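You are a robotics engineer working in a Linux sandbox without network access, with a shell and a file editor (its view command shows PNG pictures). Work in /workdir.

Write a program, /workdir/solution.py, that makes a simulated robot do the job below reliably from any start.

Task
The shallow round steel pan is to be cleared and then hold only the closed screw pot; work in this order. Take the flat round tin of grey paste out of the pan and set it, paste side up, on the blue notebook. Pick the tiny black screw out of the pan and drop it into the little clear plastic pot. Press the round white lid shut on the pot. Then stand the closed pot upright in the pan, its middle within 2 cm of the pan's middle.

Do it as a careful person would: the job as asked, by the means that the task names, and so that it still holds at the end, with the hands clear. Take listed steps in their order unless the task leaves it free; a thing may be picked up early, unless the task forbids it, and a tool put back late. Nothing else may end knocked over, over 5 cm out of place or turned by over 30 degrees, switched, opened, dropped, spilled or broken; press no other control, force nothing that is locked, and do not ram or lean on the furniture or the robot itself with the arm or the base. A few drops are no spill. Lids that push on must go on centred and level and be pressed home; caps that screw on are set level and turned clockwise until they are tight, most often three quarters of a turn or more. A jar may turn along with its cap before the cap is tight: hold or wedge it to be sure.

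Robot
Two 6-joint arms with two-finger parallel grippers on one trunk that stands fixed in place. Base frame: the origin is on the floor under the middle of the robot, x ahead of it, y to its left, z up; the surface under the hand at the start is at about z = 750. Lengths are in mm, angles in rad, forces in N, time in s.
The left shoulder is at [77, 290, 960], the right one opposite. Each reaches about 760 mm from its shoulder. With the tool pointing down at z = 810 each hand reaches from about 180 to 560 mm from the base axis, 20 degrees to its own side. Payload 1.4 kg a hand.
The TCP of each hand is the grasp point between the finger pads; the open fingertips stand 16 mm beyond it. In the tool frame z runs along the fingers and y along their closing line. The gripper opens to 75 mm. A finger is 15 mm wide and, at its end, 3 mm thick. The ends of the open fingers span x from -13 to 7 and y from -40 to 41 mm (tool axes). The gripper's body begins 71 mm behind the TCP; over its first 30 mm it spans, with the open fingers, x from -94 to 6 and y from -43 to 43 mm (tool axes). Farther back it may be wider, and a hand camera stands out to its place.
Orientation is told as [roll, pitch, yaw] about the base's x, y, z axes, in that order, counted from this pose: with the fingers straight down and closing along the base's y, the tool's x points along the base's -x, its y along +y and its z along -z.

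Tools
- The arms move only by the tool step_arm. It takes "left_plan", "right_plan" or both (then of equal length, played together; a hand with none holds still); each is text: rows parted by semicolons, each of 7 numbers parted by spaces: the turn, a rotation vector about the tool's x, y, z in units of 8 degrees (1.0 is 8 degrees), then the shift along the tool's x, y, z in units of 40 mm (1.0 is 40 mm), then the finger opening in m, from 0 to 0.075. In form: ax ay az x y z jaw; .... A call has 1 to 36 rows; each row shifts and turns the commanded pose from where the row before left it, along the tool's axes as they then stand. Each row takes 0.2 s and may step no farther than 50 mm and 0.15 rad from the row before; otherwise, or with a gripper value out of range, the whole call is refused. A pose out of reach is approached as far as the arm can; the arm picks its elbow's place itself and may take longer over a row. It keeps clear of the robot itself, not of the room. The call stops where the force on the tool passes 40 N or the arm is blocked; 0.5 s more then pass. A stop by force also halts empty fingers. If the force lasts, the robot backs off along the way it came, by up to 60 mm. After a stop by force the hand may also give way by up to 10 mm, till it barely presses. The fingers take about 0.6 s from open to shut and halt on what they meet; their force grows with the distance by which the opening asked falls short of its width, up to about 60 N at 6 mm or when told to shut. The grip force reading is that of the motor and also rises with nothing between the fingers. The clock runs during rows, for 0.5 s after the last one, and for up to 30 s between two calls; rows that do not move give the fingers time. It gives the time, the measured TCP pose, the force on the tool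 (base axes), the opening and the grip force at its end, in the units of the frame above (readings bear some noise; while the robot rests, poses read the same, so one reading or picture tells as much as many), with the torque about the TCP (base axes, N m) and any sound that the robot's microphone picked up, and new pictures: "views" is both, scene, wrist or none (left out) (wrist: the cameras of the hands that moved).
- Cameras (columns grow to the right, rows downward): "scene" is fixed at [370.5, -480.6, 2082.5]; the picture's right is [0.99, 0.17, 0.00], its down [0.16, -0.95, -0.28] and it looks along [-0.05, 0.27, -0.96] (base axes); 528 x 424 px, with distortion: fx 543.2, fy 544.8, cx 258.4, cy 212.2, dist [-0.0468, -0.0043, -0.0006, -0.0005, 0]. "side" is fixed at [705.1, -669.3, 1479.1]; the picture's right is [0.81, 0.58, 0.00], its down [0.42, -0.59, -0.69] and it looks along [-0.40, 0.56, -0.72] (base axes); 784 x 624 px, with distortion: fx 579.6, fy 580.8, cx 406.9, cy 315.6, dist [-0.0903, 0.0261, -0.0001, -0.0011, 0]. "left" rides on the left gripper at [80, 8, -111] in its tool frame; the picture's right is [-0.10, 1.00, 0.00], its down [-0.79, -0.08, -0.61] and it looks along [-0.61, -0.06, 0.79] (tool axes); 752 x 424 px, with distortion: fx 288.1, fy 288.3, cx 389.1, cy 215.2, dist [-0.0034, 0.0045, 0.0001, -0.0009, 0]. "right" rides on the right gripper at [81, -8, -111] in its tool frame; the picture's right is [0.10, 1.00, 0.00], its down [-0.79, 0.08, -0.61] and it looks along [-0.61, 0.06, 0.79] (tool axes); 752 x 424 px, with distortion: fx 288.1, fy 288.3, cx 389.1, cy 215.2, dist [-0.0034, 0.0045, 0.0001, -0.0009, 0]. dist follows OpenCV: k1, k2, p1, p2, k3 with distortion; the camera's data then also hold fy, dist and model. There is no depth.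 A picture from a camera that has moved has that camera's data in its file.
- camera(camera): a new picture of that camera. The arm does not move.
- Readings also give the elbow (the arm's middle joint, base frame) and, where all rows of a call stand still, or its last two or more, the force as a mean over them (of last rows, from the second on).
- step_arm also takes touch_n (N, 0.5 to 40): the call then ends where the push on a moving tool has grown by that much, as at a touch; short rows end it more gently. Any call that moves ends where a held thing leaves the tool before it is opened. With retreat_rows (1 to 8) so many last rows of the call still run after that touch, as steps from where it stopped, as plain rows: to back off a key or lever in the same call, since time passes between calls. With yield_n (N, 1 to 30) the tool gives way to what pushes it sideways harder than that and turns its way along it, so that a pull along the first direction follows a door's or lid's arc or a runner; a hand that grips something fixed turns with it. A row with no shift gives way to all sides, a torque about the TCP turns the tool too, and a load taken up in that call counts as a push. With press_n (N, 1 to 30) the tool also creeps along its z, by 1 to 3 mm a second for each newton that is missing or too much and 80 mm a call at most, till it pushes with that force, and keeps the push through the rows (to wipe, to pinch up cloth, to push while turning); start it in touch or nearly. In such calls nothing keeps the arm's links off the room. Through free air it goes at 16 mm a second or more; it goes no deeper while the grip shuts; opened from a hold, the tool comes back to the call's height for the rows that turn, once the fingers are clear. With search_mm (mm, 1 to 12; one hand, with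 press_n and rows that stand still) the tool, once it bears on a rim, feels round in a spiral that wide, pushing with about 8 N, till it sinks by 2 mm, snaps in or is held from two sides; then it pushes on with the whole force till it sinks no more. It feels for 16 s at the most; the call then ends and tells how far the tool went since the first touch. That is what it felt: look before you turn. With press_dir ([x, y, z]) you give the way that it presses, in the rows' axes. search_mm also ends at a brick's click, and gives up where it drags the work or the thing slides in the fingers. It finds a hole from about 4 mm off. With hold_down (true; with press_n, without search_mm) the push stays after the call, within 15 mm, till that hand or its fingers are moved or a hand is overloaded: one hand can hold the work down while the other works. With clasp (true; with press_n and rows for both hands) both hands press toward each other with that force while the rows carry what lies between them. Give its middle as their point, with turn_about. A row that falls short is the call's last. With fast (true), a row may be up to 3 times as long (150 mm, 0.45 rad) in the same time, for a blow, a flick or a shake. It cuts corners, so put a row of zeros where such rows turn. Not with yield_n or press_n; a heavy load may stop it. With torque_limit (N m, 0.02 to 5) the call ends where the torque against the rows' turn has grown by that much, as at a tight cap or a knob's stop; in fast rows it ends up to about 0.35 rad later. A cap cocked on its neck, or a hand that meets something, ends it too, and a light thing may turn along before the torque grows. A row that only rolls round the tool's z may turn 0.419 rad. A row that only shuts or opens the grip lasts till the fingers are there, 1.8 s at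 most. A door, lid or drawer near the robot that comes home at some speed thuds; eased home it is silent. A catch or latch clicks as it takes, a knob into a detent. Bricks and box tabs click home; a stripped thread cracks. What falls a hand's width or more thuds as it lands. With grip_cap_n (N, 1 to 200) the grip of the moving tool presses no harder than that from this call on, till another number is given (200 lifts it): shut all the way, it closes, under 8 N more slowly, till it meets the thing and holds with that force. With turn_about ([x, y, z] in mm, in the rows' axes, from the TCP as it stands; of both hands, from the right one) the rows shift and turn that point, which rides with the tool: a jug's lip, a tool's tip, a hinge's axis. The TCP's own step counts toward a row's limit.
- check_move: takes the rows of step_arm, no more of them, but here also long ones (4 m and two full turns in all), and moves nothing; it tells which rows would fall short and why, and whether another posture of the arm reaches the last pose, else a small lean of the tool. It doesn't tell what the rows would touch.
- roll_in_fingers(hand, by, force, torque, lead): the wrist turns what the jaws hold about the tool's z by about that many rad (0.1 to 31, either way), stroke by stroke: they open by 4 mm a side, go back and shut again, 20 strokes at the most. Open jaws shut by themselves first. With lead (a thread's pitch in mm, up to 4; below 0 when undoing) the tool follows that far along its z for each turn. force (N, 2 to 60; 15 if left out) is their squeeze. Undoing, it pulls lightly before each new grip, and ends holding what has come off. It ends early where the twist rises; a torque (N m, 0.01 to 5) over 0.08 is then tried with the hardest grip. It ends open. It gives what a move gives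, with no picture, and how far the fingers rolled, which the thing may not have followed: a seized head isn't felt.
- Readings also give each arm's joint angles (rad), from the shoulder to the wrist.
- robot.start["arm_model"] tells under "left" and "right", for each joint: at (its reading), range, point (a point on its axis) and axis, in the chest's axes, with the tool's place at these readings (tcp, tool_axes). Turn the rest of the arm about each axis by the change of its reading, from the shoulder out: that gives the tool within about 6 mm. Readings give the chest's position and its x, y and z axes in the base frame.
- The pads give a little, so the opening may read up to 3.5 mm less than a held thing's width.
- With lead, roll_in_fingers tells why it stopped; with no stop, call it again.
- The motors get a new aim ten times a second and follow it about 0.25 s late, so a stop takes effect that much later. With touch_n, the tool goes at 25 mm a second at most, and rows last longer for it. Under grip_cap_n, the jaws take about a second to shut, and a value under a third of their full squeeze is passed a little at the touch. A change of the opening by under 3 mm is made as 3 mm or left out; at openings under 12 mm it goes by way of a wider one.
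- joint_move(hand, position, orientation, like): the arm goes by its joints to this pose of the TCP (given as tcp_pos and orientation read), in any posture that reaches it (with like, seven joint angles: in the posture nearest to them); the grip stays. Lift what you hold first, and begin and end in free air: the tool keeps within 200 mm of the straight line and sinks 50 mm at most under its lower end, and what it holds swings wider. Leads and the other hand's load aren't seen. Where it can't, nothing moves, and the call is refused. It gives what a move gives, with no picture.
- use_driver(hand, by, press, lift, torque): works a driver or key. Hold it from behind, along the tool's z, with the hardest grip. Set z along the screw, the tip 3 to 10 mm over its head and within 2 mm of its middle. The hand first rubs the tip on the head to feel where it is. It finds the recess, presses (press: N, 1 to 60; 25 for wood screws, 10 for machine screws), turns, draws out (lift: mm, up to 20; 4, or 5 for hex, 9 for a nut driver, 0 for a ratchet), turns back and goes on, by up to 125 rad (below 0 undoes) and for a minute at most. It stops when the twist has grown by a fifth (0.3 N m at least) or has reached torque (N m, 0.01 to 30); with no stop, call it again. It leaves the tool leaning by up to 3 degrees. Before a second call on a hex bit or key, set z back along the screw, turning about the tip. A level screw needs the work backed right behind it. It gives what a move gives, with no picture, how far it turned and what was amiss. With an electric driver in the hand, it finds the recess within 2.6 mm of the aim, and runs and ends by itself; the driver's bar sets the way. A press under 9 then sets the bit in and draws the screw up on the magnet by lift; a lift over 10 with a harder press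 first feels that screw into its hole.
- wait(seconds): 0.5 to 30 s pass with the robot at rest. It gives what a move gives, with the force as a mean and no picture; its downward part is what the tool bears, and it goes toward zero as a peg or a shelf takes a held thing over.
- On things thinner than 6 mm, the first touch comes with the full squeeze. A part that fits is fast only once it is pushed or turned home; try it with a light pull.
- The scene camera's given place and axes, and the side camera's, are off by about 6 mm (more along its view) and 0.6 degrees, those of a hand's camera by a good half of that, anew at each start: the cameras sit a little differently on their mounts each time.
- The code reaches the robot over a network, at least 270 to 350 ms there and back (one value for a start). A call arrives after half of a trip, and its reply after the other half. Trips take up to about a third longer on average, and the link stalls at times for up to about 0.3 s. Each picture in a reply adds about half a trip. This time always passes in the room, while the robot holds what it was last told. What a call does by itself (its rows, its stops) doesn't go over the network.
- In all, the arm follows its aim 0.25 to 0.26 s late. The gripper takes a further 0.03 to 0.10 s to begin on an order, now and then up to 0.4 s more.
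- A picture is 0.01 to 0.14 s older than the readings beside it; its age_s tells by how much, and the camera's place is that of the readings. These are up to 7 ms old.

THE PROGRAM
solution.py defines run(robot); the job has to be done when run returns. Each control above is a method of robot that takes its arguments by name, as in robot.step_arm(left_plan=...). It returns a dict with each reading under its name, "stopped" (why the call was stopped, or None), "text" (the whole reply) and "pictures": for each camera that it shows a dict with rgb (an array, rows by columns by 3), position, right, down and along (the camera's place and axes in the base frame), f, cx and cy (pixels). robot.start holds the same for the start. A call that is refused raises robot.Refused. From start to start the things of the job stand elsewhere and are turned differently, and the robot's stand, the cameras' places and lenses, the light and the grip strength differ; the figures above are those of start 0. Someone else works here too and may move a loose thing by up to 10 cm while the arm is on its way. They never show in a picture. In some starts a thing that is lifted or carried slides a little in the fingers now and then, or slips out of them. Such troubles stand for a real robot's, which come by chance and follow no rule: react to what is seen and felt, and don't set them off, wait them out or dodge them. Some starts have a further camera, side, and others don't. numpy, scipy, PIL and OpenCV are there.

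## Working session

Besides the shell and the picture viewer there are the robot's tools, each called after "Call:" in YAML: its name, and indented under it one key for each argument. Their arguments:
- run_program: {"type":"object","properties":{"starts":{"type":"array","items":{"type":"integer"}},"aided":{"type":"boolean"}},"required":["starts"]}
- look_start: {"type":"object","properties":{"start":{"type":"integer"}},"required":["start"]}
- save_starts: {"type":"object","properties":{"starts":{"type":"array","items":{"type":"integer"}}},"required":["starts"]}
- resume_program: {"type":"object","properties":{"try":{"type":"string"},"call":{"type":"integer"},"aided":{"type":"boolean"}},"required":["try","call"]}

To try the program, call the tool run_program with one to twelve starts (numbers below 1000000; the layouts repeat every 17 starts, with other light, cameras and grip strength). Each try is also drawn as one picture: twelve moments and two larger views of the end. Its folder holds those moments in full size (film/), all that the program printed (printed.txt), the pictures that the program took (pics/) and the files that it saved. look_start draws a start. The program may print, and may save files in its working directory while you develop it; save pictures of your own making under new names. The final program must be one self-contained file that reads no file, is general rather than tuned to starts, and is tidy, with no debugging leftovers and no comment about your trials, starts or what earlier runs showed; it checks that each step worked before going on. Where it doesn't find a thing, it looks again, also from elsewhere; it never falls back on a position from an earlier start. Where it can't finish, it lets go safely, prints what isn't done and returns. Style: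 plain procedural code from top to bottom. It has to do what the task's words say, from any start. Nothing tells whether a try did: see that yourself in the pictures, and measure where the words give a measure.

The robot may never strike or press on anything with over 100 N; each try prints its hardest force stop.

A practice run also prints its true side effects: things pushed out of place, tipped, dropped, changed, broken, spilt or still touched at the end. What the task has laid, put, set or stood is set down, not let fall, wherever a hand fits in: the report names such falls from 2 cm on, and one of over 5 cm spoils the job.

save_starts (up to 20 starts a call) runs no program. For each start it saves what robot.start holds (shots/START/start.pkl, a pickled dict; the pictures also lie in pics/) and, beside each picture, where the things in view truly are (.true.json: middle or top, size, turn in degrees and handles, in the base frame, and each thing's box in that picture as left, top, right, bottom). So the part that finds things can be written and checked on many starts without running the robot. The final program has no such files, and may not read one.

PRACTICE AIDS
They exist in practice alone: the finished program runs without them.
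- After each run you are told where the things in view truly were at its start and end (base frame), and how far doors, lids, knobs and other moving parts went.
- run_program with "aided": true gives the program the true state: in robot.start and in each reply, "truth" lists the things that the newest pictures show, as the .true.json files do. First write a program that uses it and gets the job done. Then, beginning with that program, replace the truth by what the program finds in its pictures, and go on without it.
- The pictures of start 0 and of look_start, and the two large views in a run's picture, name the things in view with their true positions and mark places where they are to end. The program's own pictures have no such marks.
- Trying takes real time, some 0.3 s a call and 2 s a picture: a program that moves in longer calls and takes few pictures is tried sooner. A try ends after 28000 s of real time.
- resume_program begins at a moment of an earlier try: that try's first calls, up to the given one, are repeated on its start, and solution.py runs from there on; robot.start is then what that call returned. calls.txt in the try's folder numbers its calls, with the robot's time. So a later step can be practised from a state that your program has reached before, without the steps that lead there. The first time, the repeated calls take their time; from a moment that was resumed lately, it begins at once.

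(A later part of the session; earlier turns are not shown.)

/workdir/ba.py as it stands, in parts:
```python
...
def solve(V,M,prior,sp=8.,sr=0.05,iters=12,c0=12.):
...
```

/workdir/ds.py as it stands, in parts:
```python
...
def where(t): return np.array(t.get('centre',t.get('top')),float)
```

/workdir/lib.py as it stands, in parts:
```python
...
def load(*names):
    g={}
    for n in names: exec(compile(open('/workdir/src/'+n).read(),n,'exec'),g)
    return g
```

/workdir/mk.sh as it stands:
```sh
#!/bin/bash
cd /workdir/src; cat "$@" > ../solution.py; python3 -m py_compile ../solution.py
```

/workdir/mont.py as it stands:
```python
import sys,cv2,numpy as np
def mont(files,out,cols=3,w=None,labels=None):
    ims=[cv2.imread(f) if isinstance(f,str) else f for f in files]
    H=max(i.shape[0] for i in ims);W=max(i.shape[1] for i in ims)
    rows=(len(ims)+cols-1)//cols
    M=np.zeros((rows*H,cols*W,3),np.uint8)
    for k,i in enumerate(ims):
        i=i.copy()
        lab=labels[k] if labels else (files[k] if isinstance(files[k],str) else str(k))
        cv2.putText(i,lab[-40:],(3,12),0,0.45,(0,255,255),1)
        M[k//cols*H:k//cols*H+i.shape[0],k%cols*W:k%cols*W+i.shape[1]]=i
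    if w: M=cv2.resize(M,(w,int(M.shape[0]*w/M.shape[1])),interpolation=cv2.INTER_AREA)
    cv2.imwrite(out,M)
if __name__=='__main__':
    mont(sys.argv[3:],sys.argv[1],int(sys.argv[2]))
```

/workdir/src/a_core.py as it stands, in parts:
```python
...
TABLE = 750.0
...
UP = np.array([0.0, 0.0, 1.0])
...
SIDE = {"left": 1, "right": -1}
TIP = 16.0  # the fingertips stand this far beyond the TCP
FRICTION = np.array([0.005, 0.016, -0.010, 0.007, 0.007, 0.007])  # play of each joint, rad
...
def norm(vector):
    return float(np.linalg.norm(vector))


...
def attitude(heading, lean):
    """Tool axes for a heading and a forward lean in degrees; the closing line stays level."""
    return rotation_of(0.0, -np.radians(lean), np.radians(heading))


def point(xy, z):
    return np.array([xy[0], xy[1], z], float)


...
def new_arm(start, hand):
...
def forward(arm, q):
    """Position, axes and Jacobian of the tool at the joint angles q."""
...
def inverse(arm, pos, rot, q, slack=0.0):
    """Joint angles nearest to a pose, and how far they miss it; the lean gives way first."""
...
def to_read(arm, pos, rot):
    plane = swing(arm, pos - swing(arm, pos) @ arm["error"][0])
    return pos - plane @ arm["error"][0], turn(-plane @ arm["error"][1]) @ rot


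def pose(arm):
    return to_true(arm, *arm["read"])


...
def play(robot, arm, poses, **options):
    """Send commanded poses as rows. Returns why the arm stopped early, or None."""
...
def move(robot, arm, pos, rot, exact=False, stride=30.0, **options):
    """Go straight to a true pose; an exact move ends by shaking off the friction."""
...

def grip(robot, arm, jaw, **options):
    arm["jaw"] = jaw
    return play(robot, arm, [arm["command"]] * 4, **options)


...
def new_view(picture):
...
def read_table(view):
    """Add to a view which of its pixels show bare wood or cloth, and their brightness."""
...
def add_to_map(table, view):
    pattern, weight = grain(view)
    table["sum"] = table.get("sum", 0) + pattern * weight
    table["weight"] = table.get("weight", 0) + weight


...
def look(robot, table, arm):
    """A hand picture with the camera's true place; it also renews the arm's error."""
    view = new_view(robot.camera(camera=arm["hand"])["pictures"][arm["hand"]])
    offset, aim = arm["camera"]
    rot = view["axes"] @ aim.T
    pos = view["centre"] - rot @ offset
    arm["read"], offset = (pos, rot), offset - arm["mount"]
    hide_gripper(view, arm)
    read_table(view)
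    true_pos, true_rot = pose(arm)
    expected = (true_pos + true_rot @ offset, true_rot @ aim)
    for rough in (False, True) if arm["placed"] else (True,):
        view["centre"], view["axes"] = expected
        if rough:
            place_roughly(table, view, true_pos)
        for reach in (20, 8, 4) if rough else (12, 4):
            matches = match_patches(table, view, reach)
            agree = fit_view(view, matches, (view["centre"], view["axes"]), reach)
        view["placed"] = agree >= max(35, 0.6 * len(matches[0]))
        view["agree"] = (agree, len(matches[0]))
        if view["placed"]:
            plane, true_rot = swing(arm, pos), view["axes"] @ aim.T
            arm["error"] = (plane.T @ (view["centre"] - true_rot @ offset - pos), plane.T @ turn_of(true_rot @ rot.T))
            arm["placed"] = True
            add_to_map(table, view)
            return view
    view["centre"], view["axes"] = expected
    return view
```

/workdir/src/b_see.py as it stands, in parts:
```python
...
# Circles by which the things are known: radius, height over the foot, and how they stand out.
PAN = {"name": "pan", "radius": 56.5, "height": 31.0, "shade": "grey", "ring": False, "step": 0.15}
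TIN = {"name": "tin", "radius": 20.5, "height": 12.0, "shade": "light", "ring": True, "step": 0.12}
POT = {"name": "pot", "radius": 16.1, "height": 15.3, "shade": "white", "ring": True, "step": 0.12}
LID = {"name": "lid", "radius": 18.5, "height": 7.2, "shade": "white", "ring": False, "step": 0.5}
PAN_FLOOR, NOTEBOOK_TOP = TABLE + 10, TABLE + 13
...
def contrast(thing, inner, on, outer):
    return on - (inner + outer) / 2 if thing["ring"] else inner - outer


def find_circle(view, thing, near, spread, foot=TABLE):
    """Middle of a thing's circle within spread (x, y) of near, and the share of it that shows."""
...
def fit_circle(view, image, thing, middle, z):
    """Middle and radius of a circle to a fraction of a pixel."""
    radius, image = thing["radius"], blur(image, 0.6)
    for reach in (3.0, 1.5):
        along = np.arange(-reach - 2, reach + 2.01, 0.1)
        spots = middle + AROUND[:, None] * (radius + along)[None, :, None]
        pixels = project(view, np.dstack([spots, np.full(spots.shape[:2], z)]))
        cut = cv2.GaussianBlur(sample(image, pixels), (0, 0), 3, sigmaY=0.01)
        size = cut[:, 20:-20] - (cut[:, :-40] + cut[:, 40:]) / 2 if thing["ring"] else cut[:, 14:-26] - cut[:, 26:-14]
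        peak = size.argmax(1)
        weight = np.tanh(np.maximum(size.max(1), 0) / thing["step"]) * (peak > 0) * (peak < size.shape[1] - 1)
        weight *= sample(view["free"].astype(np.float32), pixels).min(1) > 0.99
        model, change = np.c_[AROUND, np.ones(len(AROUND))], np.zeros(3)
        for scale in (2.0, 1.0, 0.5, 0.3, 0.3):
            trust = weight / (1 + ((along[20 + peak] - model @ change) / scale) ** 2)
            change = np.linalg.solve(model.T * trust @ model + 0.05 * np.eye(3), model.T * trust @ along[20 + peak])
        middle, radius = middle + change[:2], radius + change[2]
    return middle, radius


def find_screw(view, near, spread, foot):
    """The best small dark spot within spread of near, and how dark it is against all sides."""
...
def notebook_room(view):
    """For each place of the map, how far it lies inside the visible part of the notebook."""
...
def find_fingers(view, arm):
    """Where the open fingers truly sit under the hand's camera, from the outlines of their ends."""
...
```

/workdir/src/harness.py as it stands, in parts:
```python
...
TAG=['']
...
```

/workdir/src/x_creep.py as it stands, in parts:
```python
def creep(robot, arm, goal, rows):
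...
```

```bash
cd /workdir; python3 - <<'EOF'
s=open('src/b_see.py').read()
s=s.replace('"shade": "grey", "ring": False','"shade": "grey", "form": "disc"').replace('"shade": "light", "ring": True','"shade": "light", "form": "rim"').replace('"shade": "white", "ring": True','"shade": "white", "form": "ring"').replace('"shade": "white", "ring": False','"shade": "white", "form": "disc"')
s=s.replace('''    return on - (inner + outer) / 2 if thing["ring"] else inner - outer''','''    if thing["form"] == "disc":
        return inner - outer
    return on - (np.maximum(inner, outer) if thing["form"] == "ring" else (inner + outer) / 2)''')
s=s.replace('''size = cut[:, 20:-20] - (cut[:, :-40] + cut[:, 40:]) / 2 if thing["ring"] else cut[:, 14:-26] - cut[:, 26:-14]''','''if thing["form"] == "disc":
            size = cut[:, 14:-26] - cut[:, 26:-14]
        else:
            size = cut[:, 20:-20] - (cut[:, :-40] + cut[:, 40:]) / 2''')
open('src/b_see.py','w').write(s)
s=open('src/a_core.py').read()
s=s.replace('''    arm["read"], offset = (pos, rot), offset - arm["mount"]''','''    arm["read"], offset = (pos, rot), (offset - arm["mount"]) * table["scale"]''')
s=s.replace('''def grip(robot''','''def creep(robot, arm, pos, rot, stride=3.0, **options):
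    """Go slowly to a near true pose, each joint led by as much as its friction holds it back."""
    here, axes = arm["read"]
    pos, rot = to_read(arm, np.asarray(pos, float), rot)
    count = int(np.ceil(max(norm(pos - here) / stride, 2)))
    goal = inverse(arm, pos, rot, arm["q"])[0]
    way = np.sign(goal - arm["q"]) * (np.abs(goal - arm["q"]) > 0.002)
    before = inverse(arm, *arm["command"], arm["q"], -0.04)[0]
    lead = arm["q"] + arm["bias"] + way * np.abs(FRICTION) * 0.7
    steps = [before + (lead - before) * share for share in (0.4, 0.8)]
    steps += [lead + (goal - arm["q"]) * abs(way) * share for share in np.r_[np.arange(count) / count, 1, 1]]
    stopped = play(robot, arm, [forward(arm, q)[:2] for q in steps], **options)
    return stopped


def grip(robot''')
open('src/a_core.py','w').write(s)
EOF
cat > src/x_first.py <<'EOF'

def radial(arm, xy):
    out = np.asarray(xy[:2]) - arm["points"][0][:2]
    return np.degrees(np.arctan2(out[1], out[0]))

def tcp_for(tip, rot):
    return tip - rot[:, 2] * TIP

def tips(arm):
    pos, rot = pose(arm)
    return pos + rot[:, 2] * TIP

def lean_for(arm, *places):
    for lean in range(3, 45, 3):
        fits = True
        for xy, heading in places:
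            rot = attitude(heading, lean)
            for z in (755, 815):
                q, miss = inverse(arm, *to_read(arm, tcp_for(point(xy, z), rot), rot), arm["at"], 0.06)
                fits &= miss < 0.1 and q[2] > 0.65
        if fits:
            return lean
    return 45

def go(robot, arm, tip, rot, **o):
    return move(robot, arm, tcp_for(tip, rot), rot, **o)

def ease(robot, arm, tip, rot, **o):
    return creep(robot, arm, tcp_for(tip, rot), rot, **o)

def truth(robot, *names):
    th = {}
    for n, k, r in robot.log:
        th.update({t['name']: t for t in r.get('truth', [])})
    return ' '.join('%s %s tilt %s;' % (n, th[n].get('centre'), th[n].get('tilt')) for n in names if n in th)

def run(robot):
    arms = {h: new_arm(robot.start, h) for h in SIDE}
    def park(arm):
        move(robot, arm, [270, SIDE[arm['hand']] * 430, 970], attitude(0, 0), stride=40)
    def shot(arm, tag, *names):
        TAG[0] = tag
        v = look(robot, table, arm)
        rot = pose(arm)[1]
        print('%-12s' % tag, len(robot.log), v['placed'], 'tips', tips(arm), 'z', np.degrees(rot[:2, 2]), 'gap', arm['gap'], 'F', arm['reply'][arm['hand'] + '_contact_force'], arm['reply'][arm['hand'] + '_finger_force'], truth(robot, *names))
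        return v
    for arm in arms.values():
        park(arm)
    scene = new_view(robot.camera(camera='scene')['pictures']['scene'])
    table = {'scene': scene, 'scale': 1.0}
    read_table(scene); add_to_map(table, scene)
    pan, lid, pot = (find_circle(scene, t, (450, 60), (190, 400))[0] for t in (PAN, LID, POT))
    P, room = notebook_room(scene); book = P[room > room.max() - 3].mean(0)
    print('pan', pan, 'lid', lid, 'pot', pot, 'book', book, truth(robot, 'steel parts dish'))
    def survey(arm):
        s = SIDE[arm['hand']]
        move(robot, arm, [420, s * 160, 920], attitude(-s * 15, -8)); v = shot(arm, 'survey')
        m1 = find_fingers(v, arm)
        move(robot, arm, [330, s * 150, 900], attitude(-s * 15, -12)); v = shot(arm, 'survey2')
        m2 = find_fingers(v, arm)
        arm['mount'] = (m1[0] + m2[0]) / 2
        print('mount', m1, m2)
    def hover(arm, xy, z, rot, tag):
        go(robot, arm, point(xy, z), rot, exact=True)
        return shot(arm, tag)
    # tin
    arm = arms['right']; survey(arm)
    tin = find_circle(scene, TIN, pan, 26, PAN_FLOOR)[0]
    heading = radial(arm, tin) + 20
    lean = lean_for(arm, (tin, heading)); rot = attitude(heading, lean); print('lean', lean)
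    arm['jaw'] = 54
    v = hover(arm, tin, 825, rot, 'tin hi')
    pan, r, q = find_circle(v, PAN, pan, 10); table['scale'] = r / PAN['radius']; print('pan', pan, r, q)
    tin = find_circle(v, TIN, pan, 26, PAN_FLOOR)[0]
    v = hover(arm, tin, 793, rot, 'tin lo')
    tin = find_circle(v, TIN, pan, 26, PAN_FLOOR)[0]; print('tin', tin)
    ease(robot, arm, point(tin, 778), rot); shot(arm, 'tin 778')
    ease(robot, arm, point(tin, 763.5), rot); shot(arm, 'tin 763.5')
    grip(robot, arm, 0, grip_cap_n=20); v = shot(arm, 'tin grip', 'thermal paste tin')
    held = tips(arm) - point(find_circle(v, TIN, tin, 6, PAN_FLOOR)[0], PAN_FLOOR); print('held', held)
    ease(robot, arm, point(tin, 797), rot, stride=6); shot(arm, 'tin up', 'thermal paste tin')
    rot = attitude(radial(arm, book), lean)
    go(robot, arm, point(book, 800), rot, stride=15); shot(arm, 'over book', 'thermal paste tin')
    v = hover(arm, book, 785, rot, 'book lo')
    ease(robot, arm, point(book, NOTEBOOK_TOP + held[2] - 2), rot); shot(arm, 'book down', 'thermal paste tin')
    grip(robot, arm, 56)
    ease(robot, arm, point(book, 810), rot, stride=6); v = shot(arm, 'tin left', 'thermal paste tin')
    print('tin now', find_circle(v, TIN, book, 26, NOTEBOOK_TOP))
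    go(robot, arm, point(book, 880), rot); park(arm)
    # screw
    arm = arms['left']; survey(arm)
    screw = find_screw(scene, pan, 40, PAN_FLOOR)[0]
    heading = radial(arm, screw); lean = lean_for(arm, (screw, heading)); rot = attitude(heading, lean); print('lean', lean)
    arm['jaw'] = 22
    v = hover(arm, screw, 825, rot, 'screw hi')
    screw, q = find_screw(v, pan, 40, PAN_FLOOR); print('screw', screw, q)
    v = hover(arm, screw, 780, rot, 'screw lo'); print('screw', find_screw(v, screw, 5, PAN_FLOOR))
    ease(robot, arm, point(screw, 767), rot); shot(arm, 'screw 767')
    ease(robot, arm, point(screw, 757), rot); shot(arm, 'screw 757')
    grip(robot, arm, 0, grip_cap_n=20); v = shot(arm, 'screw grip', 'cover screw')
    ease(robot, arm, point(screw, 795), rot, stride=6); v = shot(arm, 'screw up', 'cover screw')
    rot = attitude(radial(arm, pot), lean_for(arm, (pot, radial(arm, pot))))
    go(robot, arm, point(pot, 805), rot, stride=15); v = shot(arm, 'pot hi')
    pot, r, q = find_circle(v, POT, pot, 110); print('pot', pot, r, q)
    rot = attitude(radial(arm, pot), lean_for(arm, (pot, radial(arm, pot))))
    v = hover(arm, pot, 790, rot, 'pot lo')
    pot, r, q = find_circle(v, POT, pot, 110); print('pot', pot, r, q)
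    ease(robot, arm, point(pot, 774), rot); shot(arm, 'pot 774', 'cover screw')
    grip(robot, arm, 14); shot(arm, 'dropped', 'cover screw', 'screw pot')
    ease(robot, arm, point(pot, 800), rot, stride=6); v = shot(arm, 'pot up', 'cover screw')
    # lid
    lean = lean_for(arm, (pot, radial(arm, pot)), (lid, radial(arm, lid))); rot = attitude(radial(arm, lid), lean); print('lean', lean)
    arm['jaw'] = 50
    v = hover(arm, lid, 800, rot, 'lid hi'); lid = find_circle(v, LID, lid, 110)[0]
    v = hover(arm, lid, 774, rot, 'lid lo'); lid = find_circle(v, LID, lid, 110)[0]; print('lid', lid)
    ease(robot, arm, point(lid, 761), rot); shot(arm, 'lid 761')
    ease(robot, arm, point(lid, 751.5), rot); shot(arm, 'lid 751.5')
    grip(robot, arm, 0, grip_cap_n=15); v = shot(arm, 'lid grip', 'screw pot lid')
    m = find_circle(v, LID, lid, 6); print('lid', m)
    held = pose(arm)[1].T @ (tips(arm) - point(m[0], TABLE)); print('held', held)
    ease(robot, arm, point(lid, 790), rot, stride=6); shot(arm, 'lid up', 'screw pot lid')
    rot = attitude(radial(arm, pot), lean)
    v = hover(arm, pot, 800, rot, 'lid over'); print(find_circle(v, POT, pot, 10))
    v = hover(arm, pot, 786, rot, 'lid over2'); print(find_circle(v, POT, pot, 10))
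    for z in (776, 774):
        ease(robot, arm, point(pot, z) + rot @ held, rot); shot(arm, 'lid %d' % z, 'screw pot lid', 'screw pot')
EOF
./mk.sh a_core.py b_see.py x_first.py harness.py
```

```text
(no output)
```

Call:
run_program:
  starts: [24]
  aided: true

```text
start 24: the program ran to its end; ended at 159 s after 76 calls; force stops 0; side effects: screw pot/cap is still touched; picture: runs/008_start24/film.png
truly, at the start (base frame, mm): thermal paste tin middle [450.0, 53.0, 766.0], turned 90.0 degrees; notebook middle [333.0, -190.0, 756.0], turned -140.0 degrees; screw pot middle [442.0, 242.0, 761.0], turned -157.0 degrees; parts dish top [450.0, 70.0, 760.0], turned 90.0 degrees; screw pot lid middle [370.0, 190.0, 754.0], turned 90.0 degrees; steel parts dish middle [450.0, 70.0, 766.0], turned 90.0 degrees; paste spreader middle [610.0, -33.0, 754.0], turned 94.0 degrees; laptop charging plug middle [685.0, 289.0, 755.0], turned -180.0 degrees
truly, at the end (base frame, mm): thermal paste tin middle [331.0, -192.0, 769.0], turned 49.0 degrees; notebook middle [333.0, -190.0, 756.0], turned -140.0 degrees; screw pot middle [442.0, 242.0, 761.0], turned -157.0 degrees; parts dish top [450.0, 70.0, 761.0], turned 90.0 degrees; screw pot lid middle [438.0, 242.0, 778.0], turned 100.0 degrees; steel parts dish middle [450.0, 70.0, 766.0], turned 90.0 degrees; laptop charging plug middle [685.0, 289.0, 755.0], turned -180.0 degrees; paste spreader middle [610.0, -33.0, 754.0], turned 94.0 degrees; charger lead middle [671.0, 498.0, 753.0]; laptop bottom cover middle [778.0, 46.0, 756.0], turned 90.0 degrees; DVD drive middle [768.0, 35.0, 764.0], turned 94.0 degrees; 8 GB memory module middle [830.0, 400.0, 752.0], turned 102.0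 degrees; cleaning cloth middle [615.0, -292.0, 751.0], its own corners [[695.0, -331.0, 751.0], [693.0, -331.0, 752.0], [535.0, -327.0, 752.0], [536.0, -328.0, 751.0]], 54% lying open
5, 2.4, 3.2] 0.0 
screw grip   44 True tips [462.   83.7 761.6] z [ 2.4 -1.7] gap 3.8 F [-2.0, 1.6, 3.5] 19.5 cover screw [450.0, 88.0, 762.0] tilt 1;
screw up     46 True tips [461.8  84.5 789.6] z [ 2.2 -1.4] gap 3.8 F [-0.3, -1.0, -2.0] 19.4 cover screw [450.0, 89.0, 790.0] tilt 1;
pot hi       48 True tips [456.5 229.6 801.8] z [ 2.5 -0.5] gap 3.8 F [3.3, -0.9, -1.4] 19.8 
pot [456.2 237.6] 16.082270864791816 0.9855679598721591
pot lo       50 True tips [455.9 238.9 788.7] z [ 2.8 -0.7] gap 3.8 F [2.9, -0.5, -0.8] 19.7 
pot [456.2 237.7] 16.074871549309766 0.9526450974600655
pot 774      52 True tips [457.1 238.6 774.9] z [ 3.1 -0.4] gap 3.8 F [0.2, 0.8, 2.5] 19.5 cover screw [444.0, 243.0, 776.0] tilt 1;
dropped      54 True tips [456.4 239.  774. ] z [ 3.1 -0.3] gap 13.8 F [0.7, 0.6, 1.9] 0.1 cover screw [442.0, 251.0, 756.0] tilt 180; screw pot [442.0, 242.0, 761.0] tilt 0;
pot up       56 True tips [455.8 238.9 798.4] z [ 2.9 -0.3] gap 13.8 F [0.1, 0.1, -2.1] 0.1 cover screw [442.0, 251.0, 756.0] tilt 180;
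lean 3
lid hi       58 True tips [384.7 189.5 801.6] z [ 2.8 -0.9] gap 49.8 F [-1.0, 0.3, -0.1] 0.0 
lid lo       60 True tips [383.4 188.3 773.1] z [ 2.6 -0.8] gap 49.8 F [-2.6, 0.2, -0.1] 0.0 
lid [384. 186.]
lid 761      62 True tips [384.7 186.7 760.3] z [ 3.  -0.9] gap 49.8 F [0.1, 0.0, 2.0] 0.0 
lid 751.5    64 True tips [385.5 186.2 751.5] z [ 3.  -0.9] gap 49.6 F [-0.8, 0.9, 2.3] 0.0 
lid grip     66 True tips [385.  185.  751.4] z [ 2.9 -1.3] gap 36.4 F [0.4, 0.3, 1.9] 9.4 screw pot lid [370.0, 189.0, 754.0] tilt 0;
lid (array([383.8, 185.7]), np.float64(18.338255872698003), 0.48534955297197613)
held [-1.4 -0.3 -1.3]
lid up       68 True tips [384.4 185.4 788.3] z [ 2.9 -1.2] gap 36.4 F [0.3, -1.0, -3.4] 9.5 screw pot lid [369.0, 190.0, 791.0] tilt 0;
lid over     70 True tips [457.7 231.5 801.4] z [ 3.4 -0.4] gap 36.4 F [-0.7, 0.5, -0.2] 9.2 
(array([456.2, 237.6]), np.float64(16.086869955489657), 0.5887636184692383)
lid over2    72 True tips [456.6 236.9 785.9] z [ 2.9 -0.3] gap 36.4 F [1.6, -0.5, 0.3] 9.9 
(array([456.3, 237.6]), np.float64(16.144669046487717), 0.3029334867322767)
lid 776      74 True tips [454.9 236.2 777.6] z [ 2.4 -0.6] gap 36.4 F [-2.9, 0.0, 1.5] 9.3 screw pot lid [439.0, 241.0, 780.0] tilt 1; screw pot [442.0, 242.0, 761.0] tilt 0;
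lid 774      76 True tips [453.7 237.1 775.1] z [ 2.4 -0.6] gap 36.4 F [-1.0, -0.1, 1.3] 9.8 screw pot lid [438.0, 242.0, 778.0] tilt 1; screw pot [442.0, 242.0, 761.0] tilt 0;
cpu 15
```

```bash
cd /workdir; head -32 runs/008_start24/printed.txt; P=runs/008_start24/pics; ls $P | grep png | tr '\n' ' '; cat > crops.py <<'EOF'
import sys,pickle,cv2,numpy as np
from mont import mont
# crops.py run out cols tagprefix...   (or call numbers)
d=sys.argv[1]; start,log,views=pickle.load(open('runs/'+d+'/log.pkl','rb'))
ims=[];labs=[]
for v in views:
    if any(v['tag'].startswith(t) or t==str(v['call']+1) for t in sys.argv[4:]):
        im=log[v['call']][2]['pictures'][v['hand']]['rgb'][95:265,290:490,::-1]
        ims.append(cv2.resize(im,None,fx=2,fy=2,interpolation=cv2.INTER_CUBIC)); labs.append('%d %s'%(v['call']+1,v['tag']))
mont(ims,sys.argv[2],int(sys.argv[3]),labels=labs)
EOF
python3 crops.py 008_start24 v/a.png 4 'tin 7' 'tin g' 'tin u' 'book d' 'screw' 'pot 7' dropped 'pot up' 'lid 75' 'lid g' 'lid up' 'lid over' 'lid 774'
```

```text
pan [462.8  65.5] lid [384.3 185.4] pot [456.2 237.2] book [ 343.6 -194.9] steel parts dish [450.0, 70.0, 766.0] tilt 0;
survey       5 True tips [ 429.9 -165.9  911.9] z [-5.6 -2.7] gap 75.0 F [-6.3, -3.3, -1.1] 0.2 
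survey2      7 True tips [ 329.5 -152.4  880.8] z [-11.9  -4.3] gap 75.0 F [4.6, 2.4, 0.5] 0.1 
mount (array([-2. , -1.6,  4.2]), 0.66119784116745) (array([-1.8, -1.8,  3.8]), 0.6645658612251282)
lean 15
tin hi       9 True tips [459.8  40.4 820.8] z [ 5.7 13.4] gap 54.0 F [-1.8, -1.0, 0.0] 0.1 
pan [463.1  65.1] 56.538597297874986 0.8916261792182922
tin lo       11 True tips [464.3  50.3 790.8] z [ 7.2 13. ] gap 54.0 F [2.2, 1.4, 0.2] 0.1 
tin [463.   48.8]
tin 778      13 True tips [462.   48.2 777.5] z [ 7.1 12.9] gap 54.0 F [2.0, 0.7, -0.3] 0.2 
tin 763.5    15 True tips [462.1  48.7 765.3] z [ 7.2 13.1] gap 54.0 F [-0.9, -0.5, 0.9] 0.3 
tin grip     17 True tips [461.7  48.3 763.8] z [ 7. 13.] gap 40.8 F [-4.0, -2.5, 1.0] 16.4 thermal paste tin [449.0, 53.0, 766.0] tilt 0;
held [-0.7 -1.   3.8]
tin up       19 True tips [461.7  48.3 792.7] z [ 6.8 12.7] gap 40.9 F [3.5, 3.7, -2.2] 15.9 thermal paste tin [449.0, 53.0, 795.0] tilt 0;
over book    21 True tips [ 343.8 -186.9  802.4] z [13.6  5.7] gap 40.9 F [2.8, 2.9, -1.3] 15.5 thermal paste tin [333.0, -184.0, 804.0] tilt 0;
book lo      23 True tips [ 341.5 -195.9  784.2] z [14.   5.3] gap 40.9 F [-2.3, -1.0, -0.5] 16.1 
book down    25 True tips [ 342.  -195.2  767.4] z [13.9  5.2] gap 40.9 F [-1.3, -0.8, 5.2] 16.2 thermal paste tin [331.0, -192.0, 769.0] tilt 0;
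tin left     28 True tips [ 344.5 -195.2  810.1] z [14.  5.] gap 55.9 F [0.2, 0.2, -2.7] 0.1 thermal paste tin [331.0, -192.0, 769.0] tilt 0;
tin now (array([ 343.3, -195.2]), np.float64(20.436523838654143), 0.9689578056335449)
survey       32 True tips [430.7 160.4 906.7] z [-7.8  3.3] gap 75.0 F [-7.3, 2.2, -0.9] 0.1 
survey2      34 True tips [327.5 157.  881.7] z [-12.    4.1] gap 75.0 F [4.4, -1.6, 0.4] 0.2 
mount (array([-1.2,  0.4, -1. ]), 0.7522315979003906) (array([-1.4,  0.4, -0.6]), 0.6084372997283936)
lean 3
screw hi     36 True tips [459.   80.3 824.6] z [ 1.5 -2.1] gap 22.1 F [2.5, -0.7, 0.9] 0.0 
screw [463.2  83.4] 0.3042721748352051
screw lo     38 True tips [463.1  84.6 781.4] z [ 2.6 -1.6] gap 22.1 F [-3.0, 2.1, 0.2] 0.1 
screw (array([463.5,  83.3]), 0.11362218856811523)
screw 767    40 True tips [462.3  86.3 766.5] z [ 2.4 -1.1] gap 22.1 F [-2.3, 0.0, 1.1] 0.0 
screw 757    42 True tips [462.5  85.7 761.7] z [ 2.5 -1.2] gap 22.1 F [-3.5, 2.4, 3.2] 0.0 
screw grip   44 True tips [462.   83.7 761.6] z [ 2.4 -1.7] gap 3.8 F [-2.0, 1.6, 3.5] 19.5 cover screw [450.0, 88.0, 762.0] tilt 1;
screw up     46 True tips [461.8  84.5 789.6] z [ 2.2 -1.4] gap 3.8 F [-0.3, -1.0, -2.0] 19.4 cover screw [450.0, 89.0, 790.0] tilt 1;
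pot hi       48 True tips [456.5 229.6 801.8] z [ 2.5 -0.5] gap 3.8 F [3.3, -0.9, -1.4] 19.8 
000_left.png 000_right.png 000_scene.png 000_side.png 004_scene.png 006_right.png 009_right.png 012_right.png 015_right.png 017_right.png 020_right.png 022_right.png 025_right.png 028_right.png 031_right.png 033_right.png 037_right.png 043_left.png 045_left.png 048_left.png 051_left.png 053_left.png 056_left.png 058_left.png 061_left.png 063_left.png 066_left.png 068_left.png 071_left.png 073_left.png 076_left.png 078_left.png 081_left.png 083_left.png 085_left.png 088_left.png 090_left.png 093_left.png 095_left.png 097_left.png 
```

View /workdir/v/a.png

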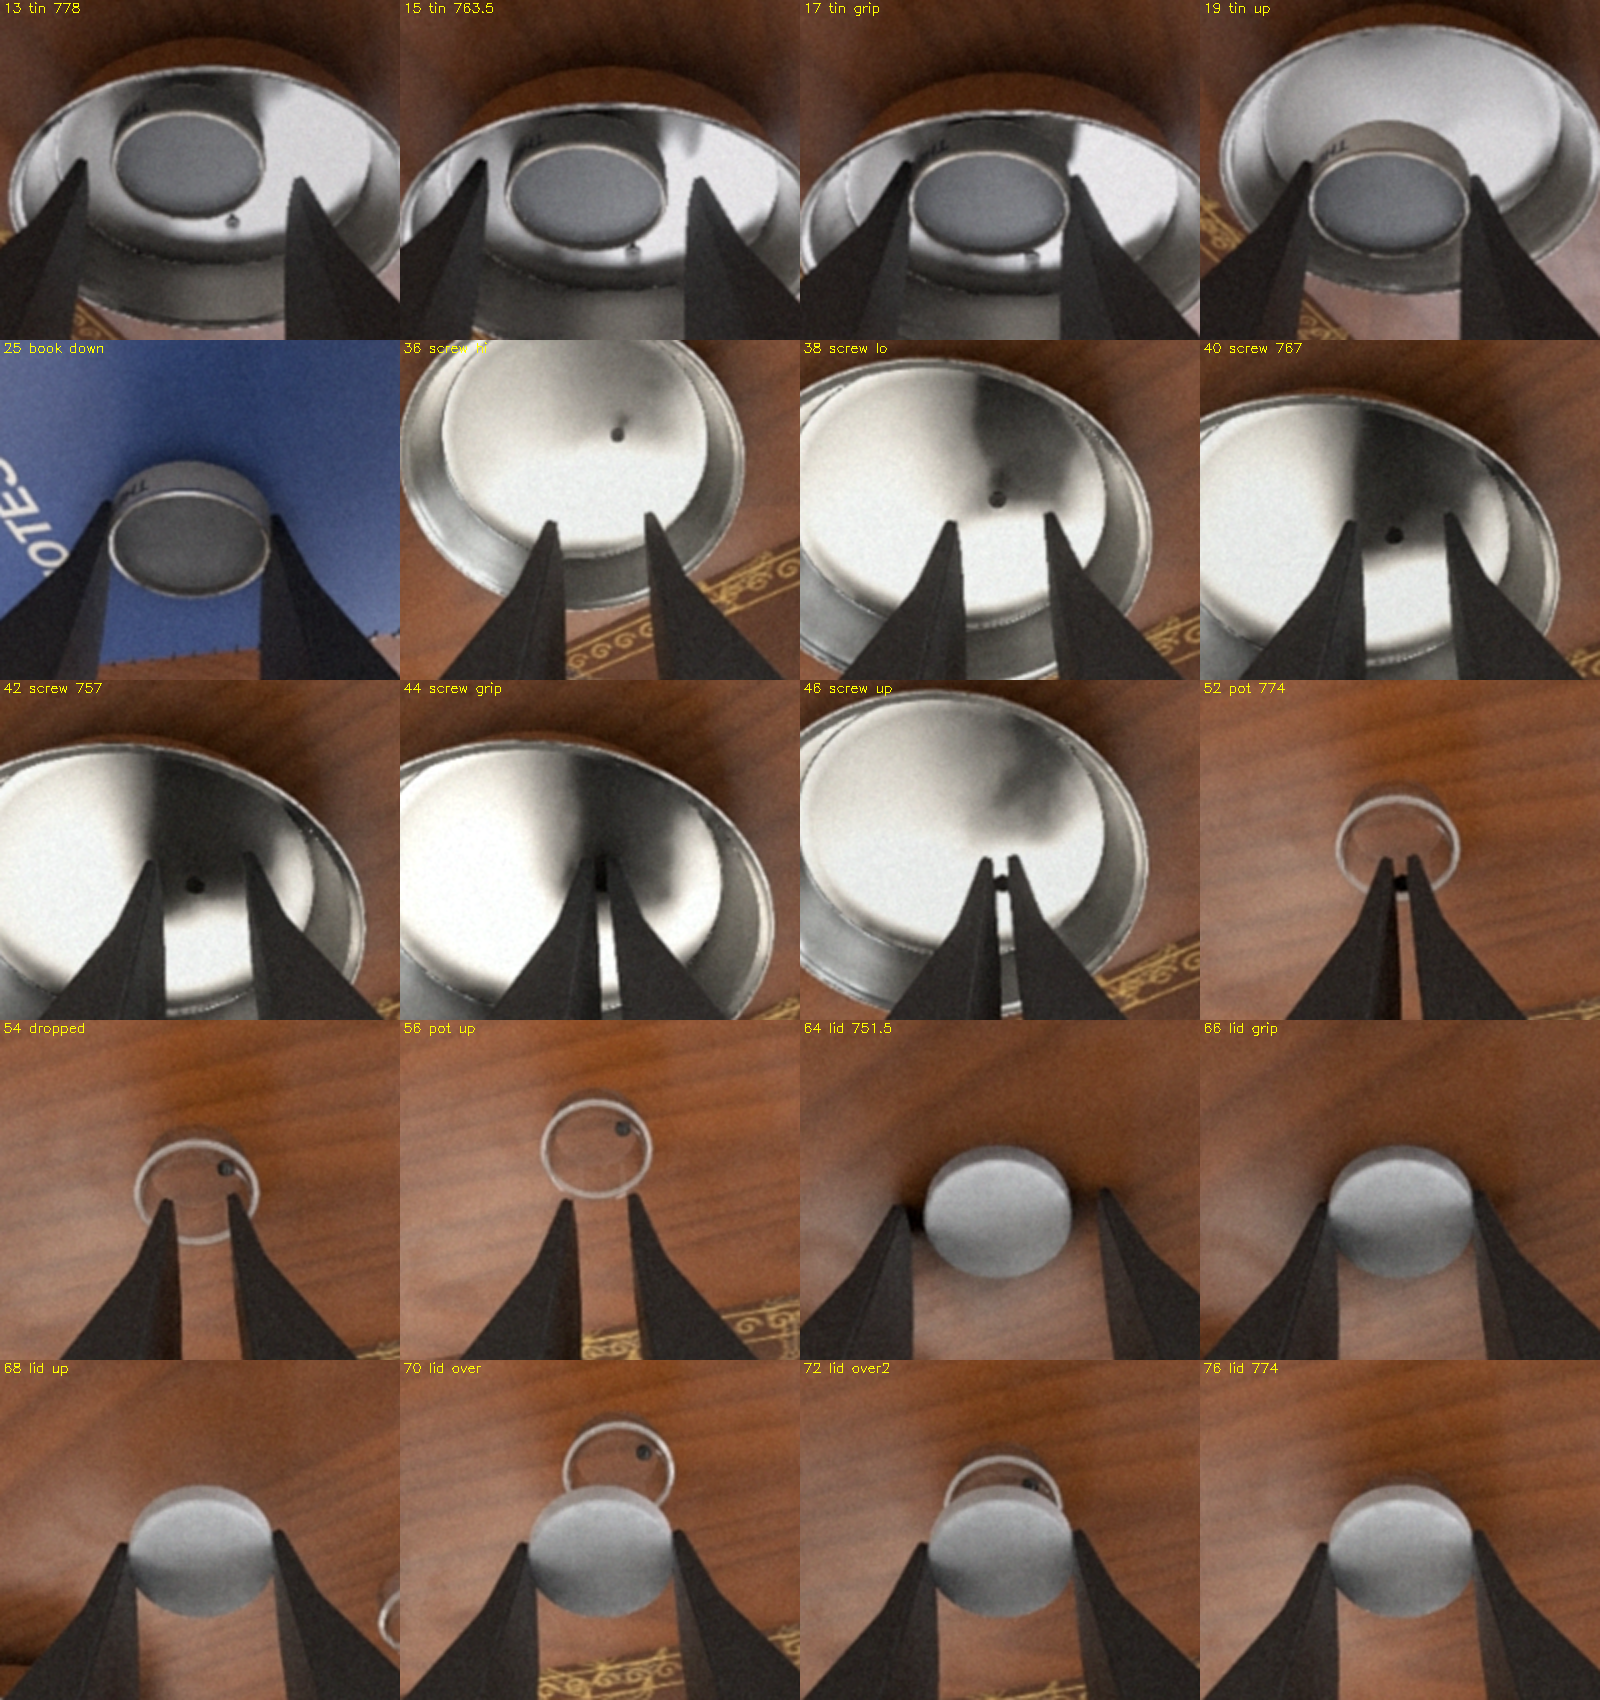

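```bash
cd /workdir; python3 - <<'EOF'
s=open('src/x_first.py').read()
head=s[:s.index('    # tin\n')]
open('src/x_head.py','w').write(head)
EOF
cat > src/x_lid.py <<'EOF'
    def nudge(arm, target, joints):
        pos, rot = arm["read"]
        _, _, J = forward(arm, arm["q"])
        Jt = J[:3] + np.cross(J[3:].T, rot[:, 2] * TIP).T
        rows = [0, 1, 2] if len(joints) > 2 else [0, 1]
        need = np.zeros(6)
        need[joints] = np.linalg.solve(Jt[np.ix_(rows, joints)], (target - tips(arm))[rows])
        way = np.sign(need) * (np.abs(need) > 0.0015)
        before = inverse(arm, *arm["command"], arm["q"], -0.04)[0]
        lead = np.where(way != 0, arm["q"] + arm["bias"] + way * np.abs(FRICTION) * 0.7, before)
        steps = [before + (lead - before) * share for share in (0.4, 0.8)]
        steps += [lead + need * abs(way) * share for share in (0, 0.33, 0.66, 1, 1)]
        q0 = arm['q']
        play(robot, arm, [forward(arm, q)[:2] for q in steps])
        print('    need', need * 1e3, 'got', (arm['q'] - q0) * 1e3)
    arm = arms['left']; survey(arm)
    lean = lean_for(arm, (pot, radial(arm, pot)), (lid, radial(arm, lid))); rot = attitude(radial(arm, pot), lean); print('lean', lean)
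    arm['jaw'] = 50
    v = hover(arm, pot, 810, rot, 'pot hi')
    pot, r, q = find_circle(v, POT, pot, 110); print('pot', pot, r, q); table['scale'] = r / POT['radius']
    rot = attitude(radial(arm, lid), lean)
    v = hover(arm, lid, 800, rot, 'lid hi'); lid = find_circle(v, LID, lid, 110)[0]
    v = hover(arm, lid, 774, rot, 'lid lo'); lid = find_circle(v, LID, lid, 110)[0]; print('lid', lid)
    ease(robot, arm, point(lid, 761), rot); shot(arm, 'lid 761')
    ease(robot, arm, point(lid, 751.5), rot); shot(arm, 'lid 751.5')
    grip(robot, arm, 0, grip_cap_n=15); v = shot(arm, 'lid grip', 'screw pot lid')
    m = find_circle(v, LID, lid, 6); print('lid', m)
    held = pose(arm)[1].T @ (tips(arm) - point(m[0], TABLE)); print('held', held)
    ease(robot, arm, point(lid, 790), rot, stride=6); shot(arm, 'lid up', 'screw pot lid')
    rot = attitude(radial(arm, pot), lean)
    v = hover(arm, pot, 800, rot, 'lid over'); pot = find_circle(v, POT, pot, 10)[0]; print(pot)
    v = hover(arm, pot, 786, rot, 'lid over2')
    aim = lambda z: point(pot, z) + pose(arm)[1] @ held
    def lidshot(tag):
        shot(arm, tag, 'screw pot lid', 'screw pot'); print('    lid off', tips(arm) - aim(771))
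    ease(robot, arm, aim(775), rot); lidshot('775')
    for k in range(3):
        nudge(arm, aim(775), [3, 4]); lidshot('nudge')
    for z in (771, 767, 763):
        nudge(arm, aim(z), [1, 3, 4]); lidshot('down %d' % z)
    grip(robot, arm, 48); lidshot('open')
    ease(robot, arm, point(pot, 795), rot); v = shot(arm, 'placed', 'screw pot lid', 'screw pot')
    arm['jaw'] = 12
    v = hover(arm, pot, 790, rot, 'above')
    ease(robot, arm, point(pot, 781), rot); shot(arm, '781')
    nudge(arm, point(pot, 781), [3, 4]); shot(arm, 'nudged')
    nudge(arm, point(pot, 774), [1, 3, 4]); shot(arm, 'touch', 'screw pot lid', 'screw pot')
    for n in (8, 15, 22, 30):
        play(robot, arm, [arm['command']] * 10, press_n=n, press_dir=(arm['command'][1].T @ -UP).tolist())
        print('\n'.join(l for l in arm['reply']['text'].split('\n') if not l.startswith(('right', 'chest', 'left_el', 'left_j'))))
        shot(arm, 'press %d' % n, 'screw pot lid', 'screw pot')
EOF
./mk.sh a_core.py b_see.py x_head.py x_lid.py harness.py
```

```text
(no output)
```

Call:
run_program:
  starts: [24]
  aided: true

```text
start 24: the program ran to its end; ended at 113 s after 59 calls; force stops 0; side effects: screw pot/cap is still touched; picture: runs/009_start24/film.png
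truly, at the start (base frame, mm): thermal paste tin middle [450.0, 53.0, 766.0], turned 90.0 degrees; notebook middle [333.0, -190.0, 756.0], turned -140.0 degrees; screw pot middle [442.0, 242.0, 761.0], turned -157.0 degrees; parts dish top [450.0, 70.0, 760.0], turned 90.0 degrees; screw pot lid middle [370.0, 190.0, 754.0], turned 90.0 degrees; steel parts dish middle [450.0, 70.0, 766.0], turned 90.0 degrees; paste spreader middle [610.0, -33.0, 754.0], turned 94.0 degrees; laptop charging plug middle [685.0, 289.0, 755.0], turned -180.0 degrees
truly, at the end (base frame, mm): thermal paste tin middle [450.0, 53.0, 766.0], turned 90.0 degrees; notebook middle [333.0, -190.0, 756.0], turned -140.0 degrees; cover screw middle [450.0, 88.0, 762.0], turned 90.0 degrees; screw pot middle [445.0, 240.0, 761.0], turned -156.0 degrees; parts dish top [450.0, 70.0, 760.0], turned 90.0 degrees; screw pot lid middle [445.0, 240.0, 770.0], turned 101.0 degrees; steel parts dish middle [450.0, 70.0, 766.0], turned 90.0 degrees; laptop charging plug middle [685.0, 289.0, 755.0], turned -180.0 degrees; paste spreader middle [610.0, -33.0, 754.0], turned 94.0 degrees; charger lead middle [671.0, 498.0, 753.0]; laptop bottom cover middle [778.0, 46.0, 756.0], turned 90.0 degrees; DVD drive middle [768.0, 35.0, 764.0], turned 94.0 degrees; 8 GB memory module middle [830.0, 400.0, 752.0], turned 102.0 degrees; cleaning cloth middle [615.0, -292.0, 751.0], its own corners [[695.0, -331.0, 751.0], [693.0, -331.0, 752.0], [535.0, -327.0, 752.0], [536.0, -328.0, 751.0]], 54% lying open
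truly, parts that move: test button slides from 0 (shut) to 2 (open) mm: -0 at the start, -0 to -0 on the way, -0 at the end; erase button slides from 0 (shut) to 2 (open) mm: -0 at the start, -0 to -0 on the way, -0 at the end
5.2 238.9 782.3] z [ 2.7 -0.2] gap 12.2 F [-1.4, 0.2, 0.8] 0.0 
    need [ 0.   0.   0.  -4.9 -4.3  0. ] got [-0.8  1.4 -0.8 -1.  -7.4 -3.8]
nudged       49 True tips [455.7 238.  781.8] z [ 2.8 -0.6] gap 12.2 F [-1.9, -0.4, 2.2] 0.0 
    need [  0.   20.3   0.  -16.7   0.    0. ] got [  1.   15.    4.9 -10.    0.9   1. ]
touch        51 True tips [453.7 238.2 775.4] z [ 2.3 -0.5] gap 12.2 F [-3.8, 0.6, 2.1] 0.0 screw pot lid [443.0, 241.0, 771.0] tilt 0; screw pot [443.0, 241.0, 761.0] tilt 0;
time_s: 101.1
left_tcp_pos: [440.5, 241.3, 789.2]
left_orientation: [-0.007, -0.078, -0.239]
left_contact_force: [-2.6, 0.9, 9.3]
left_mean force: [-3.75, 0.54, 8.14]
left_moment: [0.05, 0.15, 0.0]
left_finger_gap: 12.2
left_finger_force: 0.1
left joints allow a turn about the tool's z of: [1.92, -2.094]
press 8      53 True tips [454.  238.1 774.9] z [ 2.3 -0.5] gap 12.2 F [-2.6, 0.9, 9.3] 0.1 screw pot lid [443.0, 241.0, 771.0] tilt 2; screw pot [443.0, 241.0, 761.0] tilt 0;
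   [call 54 step_arm t=104.7] heard: snap
time_s: 104.7
left_tcp_pos: [440.7, 241.5, 787.3]
left_orientation: [-0.007, -0.077, -0.239]
left_contact_force: [-5.7, 1.5, 14.7]
left_mean force: [-4.2, 0.59, 14.73]
left_moment: [0.01, 0.24, -0.01]
left_finger_gap: 12.2
left_finger_force: 0.1
left joints allow a turn about the tool's z of: [1.92, -2.094]
heard: snap
press 15     55 True tips [454.1 238.  774.1] z [ 2.3 -0.5] gap 12.2 F [-5.7, 1.5, 14.7] 0.1 screw pot lid [443.0, 241.0, 770.0] tilt 1; screw pot [443.0, 241.0, 761.0] tilt 0;
time_s: 108.3
left_tcp_pos: [441.5, 241.5, 786.1]
left_orientation: [-0.007, -0.077, -0.239]
left_contact_force: [-6.0, 0.6, 22.1]
left_mean force: [-6.08, 1.09, 21.08]
left_moment: [0.06, 0.21, 0.04]
left_finger_gap: 12.2
left_finger_force: 0.0
left joints allow a turn about the tool's z of: [1.92, -2.094]
press 22     57 True tips [454.9 237.8 773.9] z [ 2.2 -0.5] gap 12.2 F [-6.0, 0.6, 22.1] 0.0 screw pot lid [444.0, 241.0, 770.0] tilt 1; screw pot [444.0, 241.0, 761.0] tilt 0;
time_s: 111.9
left_tcp_pos: [442.9, 240.9, 784.9]
left_orientation: [-0.009, -0.071, -0.239]
left_contact_force: [-6.4, 0.1, 29.0]
left_mean force: [-6.09, 1.14, 27.93]
left_moment: [0.04, 0.27, 0.0]
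left_finger_gap: 12.2
left_finger_force: 0.0
left joints allow a turn about the tool's z of: [1.92, -2.094]
press 30     59 True tips [456.  237.6 773.8] z [ 2.  -0.5] gap 12.2 F [-6.4, 0.1, 29.0] 0.0 screw pot lid [445.0, 240.0, 770.0] tilt 1; screw pot [445.0, 240.0, 761.0] tilt 0;
cpu 11
```

```bash
cd /workdir; sed -n '12,48p' runs/009_start24/printed.txt | cut -c1-220
```

```text
lid 751.5    17 True tips [384.  187.  751.5] z [ 2.6 -0.9] gap 49.9 F [-0.7, -0.1, 0.9] 0.0 
lid grip     19 True tips [383.6 186.8 751.1] z [ 2.5 -0.9] gap 36.1 F [-0.5, 1.6, 2.7] 16.1 screw pot lid [370.0, 190.0, 754.0] tilt 0;
lid (array([384.2, 187.1]), np.float64(18.297592257723664), 0.484093393598284)
held [ 0.4 -0.5 -1.1]
lid up       21 True tips [384.4 186.5 789.5] z [ 2.7 -1.1] gap 36.1 F [0.0, 0.5, -2.4] 15.2 screw pot lid [371.0, 190.0, 792.0] tilt 0;
lid over     23 True tips [456.  232.9 800.8] z [ 2.8 -0.5] gap 36.1 F [-3.0, 0.8, -0.6] 15.3 
[456.3 237.9]
lid over2    25 True tips [457.  238.5 786.2] z [ 3.  -0.5] gap 36.1 F [-0.2, 0.1, -0.9] 15.3 
775          27 True tips [454.9 237.7 775.8] z [ 2.7 -0.5] gap 36.1 F [-0.2, 0.9, 1.9] 15.5 screw pot lid [441.0, 242.0, 779.0] tilt 0; screw pot [442.0, 242.0, 761.0] tilt 0;
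    lid off [-0.9  0.2  3.7]
    need [ 0.   0.   0.  -3.5 -0.3  0. ] got [ 0.5 -0.   3.6 -8.6 -0.3  0.6]
nudge        29 True tips [455.8 237.3 774.7] z [ 3.  -0.5] gap 36.1 F [0.7, 0.1, 1.0] 15.1 screw pot lid [442.0, 241.0, 778.0] tilt 0; screw pot [442.0, 242.0, 761.0] tilt 0;
    lid off [ 0.  -0.2  2.7]
    need [0.  0.  0.  0.2 1.  0. ] got [ 0.4  1.5 -1.5  2.   0.2  0.4]
nudge        31 True tips [455.7 237.2 774.6] z [ 2.9 -0.5] gap 36.1 F [1.6, -0.4, 1.8] 15.6 screw pot lid [442.0, 241.0, 778.0] tilt 0; screw pot [442.0, 242.0, 761.0] tilt 0;
    lid off [-0.1 -0.3  2.6]
    need [ 0.   0.   0.  -0.3  1.9  0. ] got [-0.8 -0.8  2.4 -1.5 -0.1 -0.8]
nudge        33 True tips [455.3 237.1 774.4] z [ 2.9 -0.5] gap 36.1 F [1.2, 1.0, 0.4] 15.5 screw pot lid [442.0, 241.0, 777.0] tilt 0; screw pot [442.0, 242.0, 761.0] tilt 0;
    lid off [-0.5 -0.4  2.3]
    need [ 0.   5.9  0.  -6.   2.4  0. ] got [ 1.8  9.9 -0.7 -4.7  5.5  1.8]
down 771     35 True tips [454.8 237.4 770.8] z [ 2.7 -0.3] gap 36.1 F [-3.2, 1.2, 1.4] 15.5 screw pot lid [441.0, 241.0, 774.0] tilt 0; screw pot [442.0, 242.0, 761.0] tilt 0;
    lid off [-1.  -0.  -1.2]
    need [ 0.   7.   0.  -9.   1.2  0. ] got [ 0.5  3.9 -0.6 -8.3 -0.3  0.5]
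down 767     37 True tips [456.4 237.  769.4] z [ 3.  -0.3] gap 36.1 F [-2.3, -0.5, 2.0] 15.3 screw pot lid [443.0, 241.0, 772.0] tilt 0; screw pot [443.0, 241.0, 761.0] tilt 0;
    lid off [ 0.6 -0.4 -2.7]
    need [ 0.  14.   0.  -7.9  1.9  0. ] got [-0.9  2.3  3.2 -5.5 -0.1 -0.9]
down 763     39 True tips [456.3 237.  768.2] z [ 2.9 -0.3] gap 36.1 F [-1.9, 0.8, 3.0] 15.3 screw pot lid [443.0, 241.0, 771.0] tilt 0; screw pot [443.0, 241.0, 761.0] tilt 0;
    lid off [ 0.5 -0.5 -3.9]
open         41 True tips [456.4 236.9 767.1] z [ 3.1 -0.3] gap 48.1 F [-1.1, 0.6, 2.8] 0.1 screw pot lid [443.0, 241.0, 771.0] tilt 0; screw pot [443.0, 241.0, 761.0] tilt 0;
    lid off [ 0.6 -0.6 -5. ]
placed       43 True tips [455.5 236.5 792.4] z [ 2.8 -0.4] gap 48.1 F [3.0, -1.8, -2.4] 0.0 screw pot lid [443.0, 241.0, 771.0] tilt 0; screw pot [443.0, 241.0, 761.0] tilt 0;
above        45 True tips [456.3 237.9 789.7] z [ 3.1 -0.6] gap 12.2 F [-4.7, 0.8, 0.3] 0.0 
781          47 True tips [455.2 238.9 782.3] z [ 2.7 -0.2] gap 12.2 F [-1.4, 0.2, 0.8] 0.0 
    need [ 0.   0.   0.  -4.9 -4.3  0. ] got [-0.8  1.4 -0.8 -1.  -7.4 -3.8]
nudged       49 True tips [455.7 238.  781.8] z [ 2.8 -0.6] gap 12.2 F [-1.9, -0.4, 2.2] 0.0 
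    need [  0.   20.3   0.  -16.7   0.    0. ] got [  1.   15.    4.9 -10.    0.9   1. ]
touch        51 True tips [453.7 238.2 775.4] z [ 2.3 -0.5] gap 12.2 F [-3.8, 0.6, 2.1] 0.0 screw pot lid [443.0, 241.0, 771.0] tilt 0; screw pot [443.0, 241.0, 761.0] tilt 0;
```

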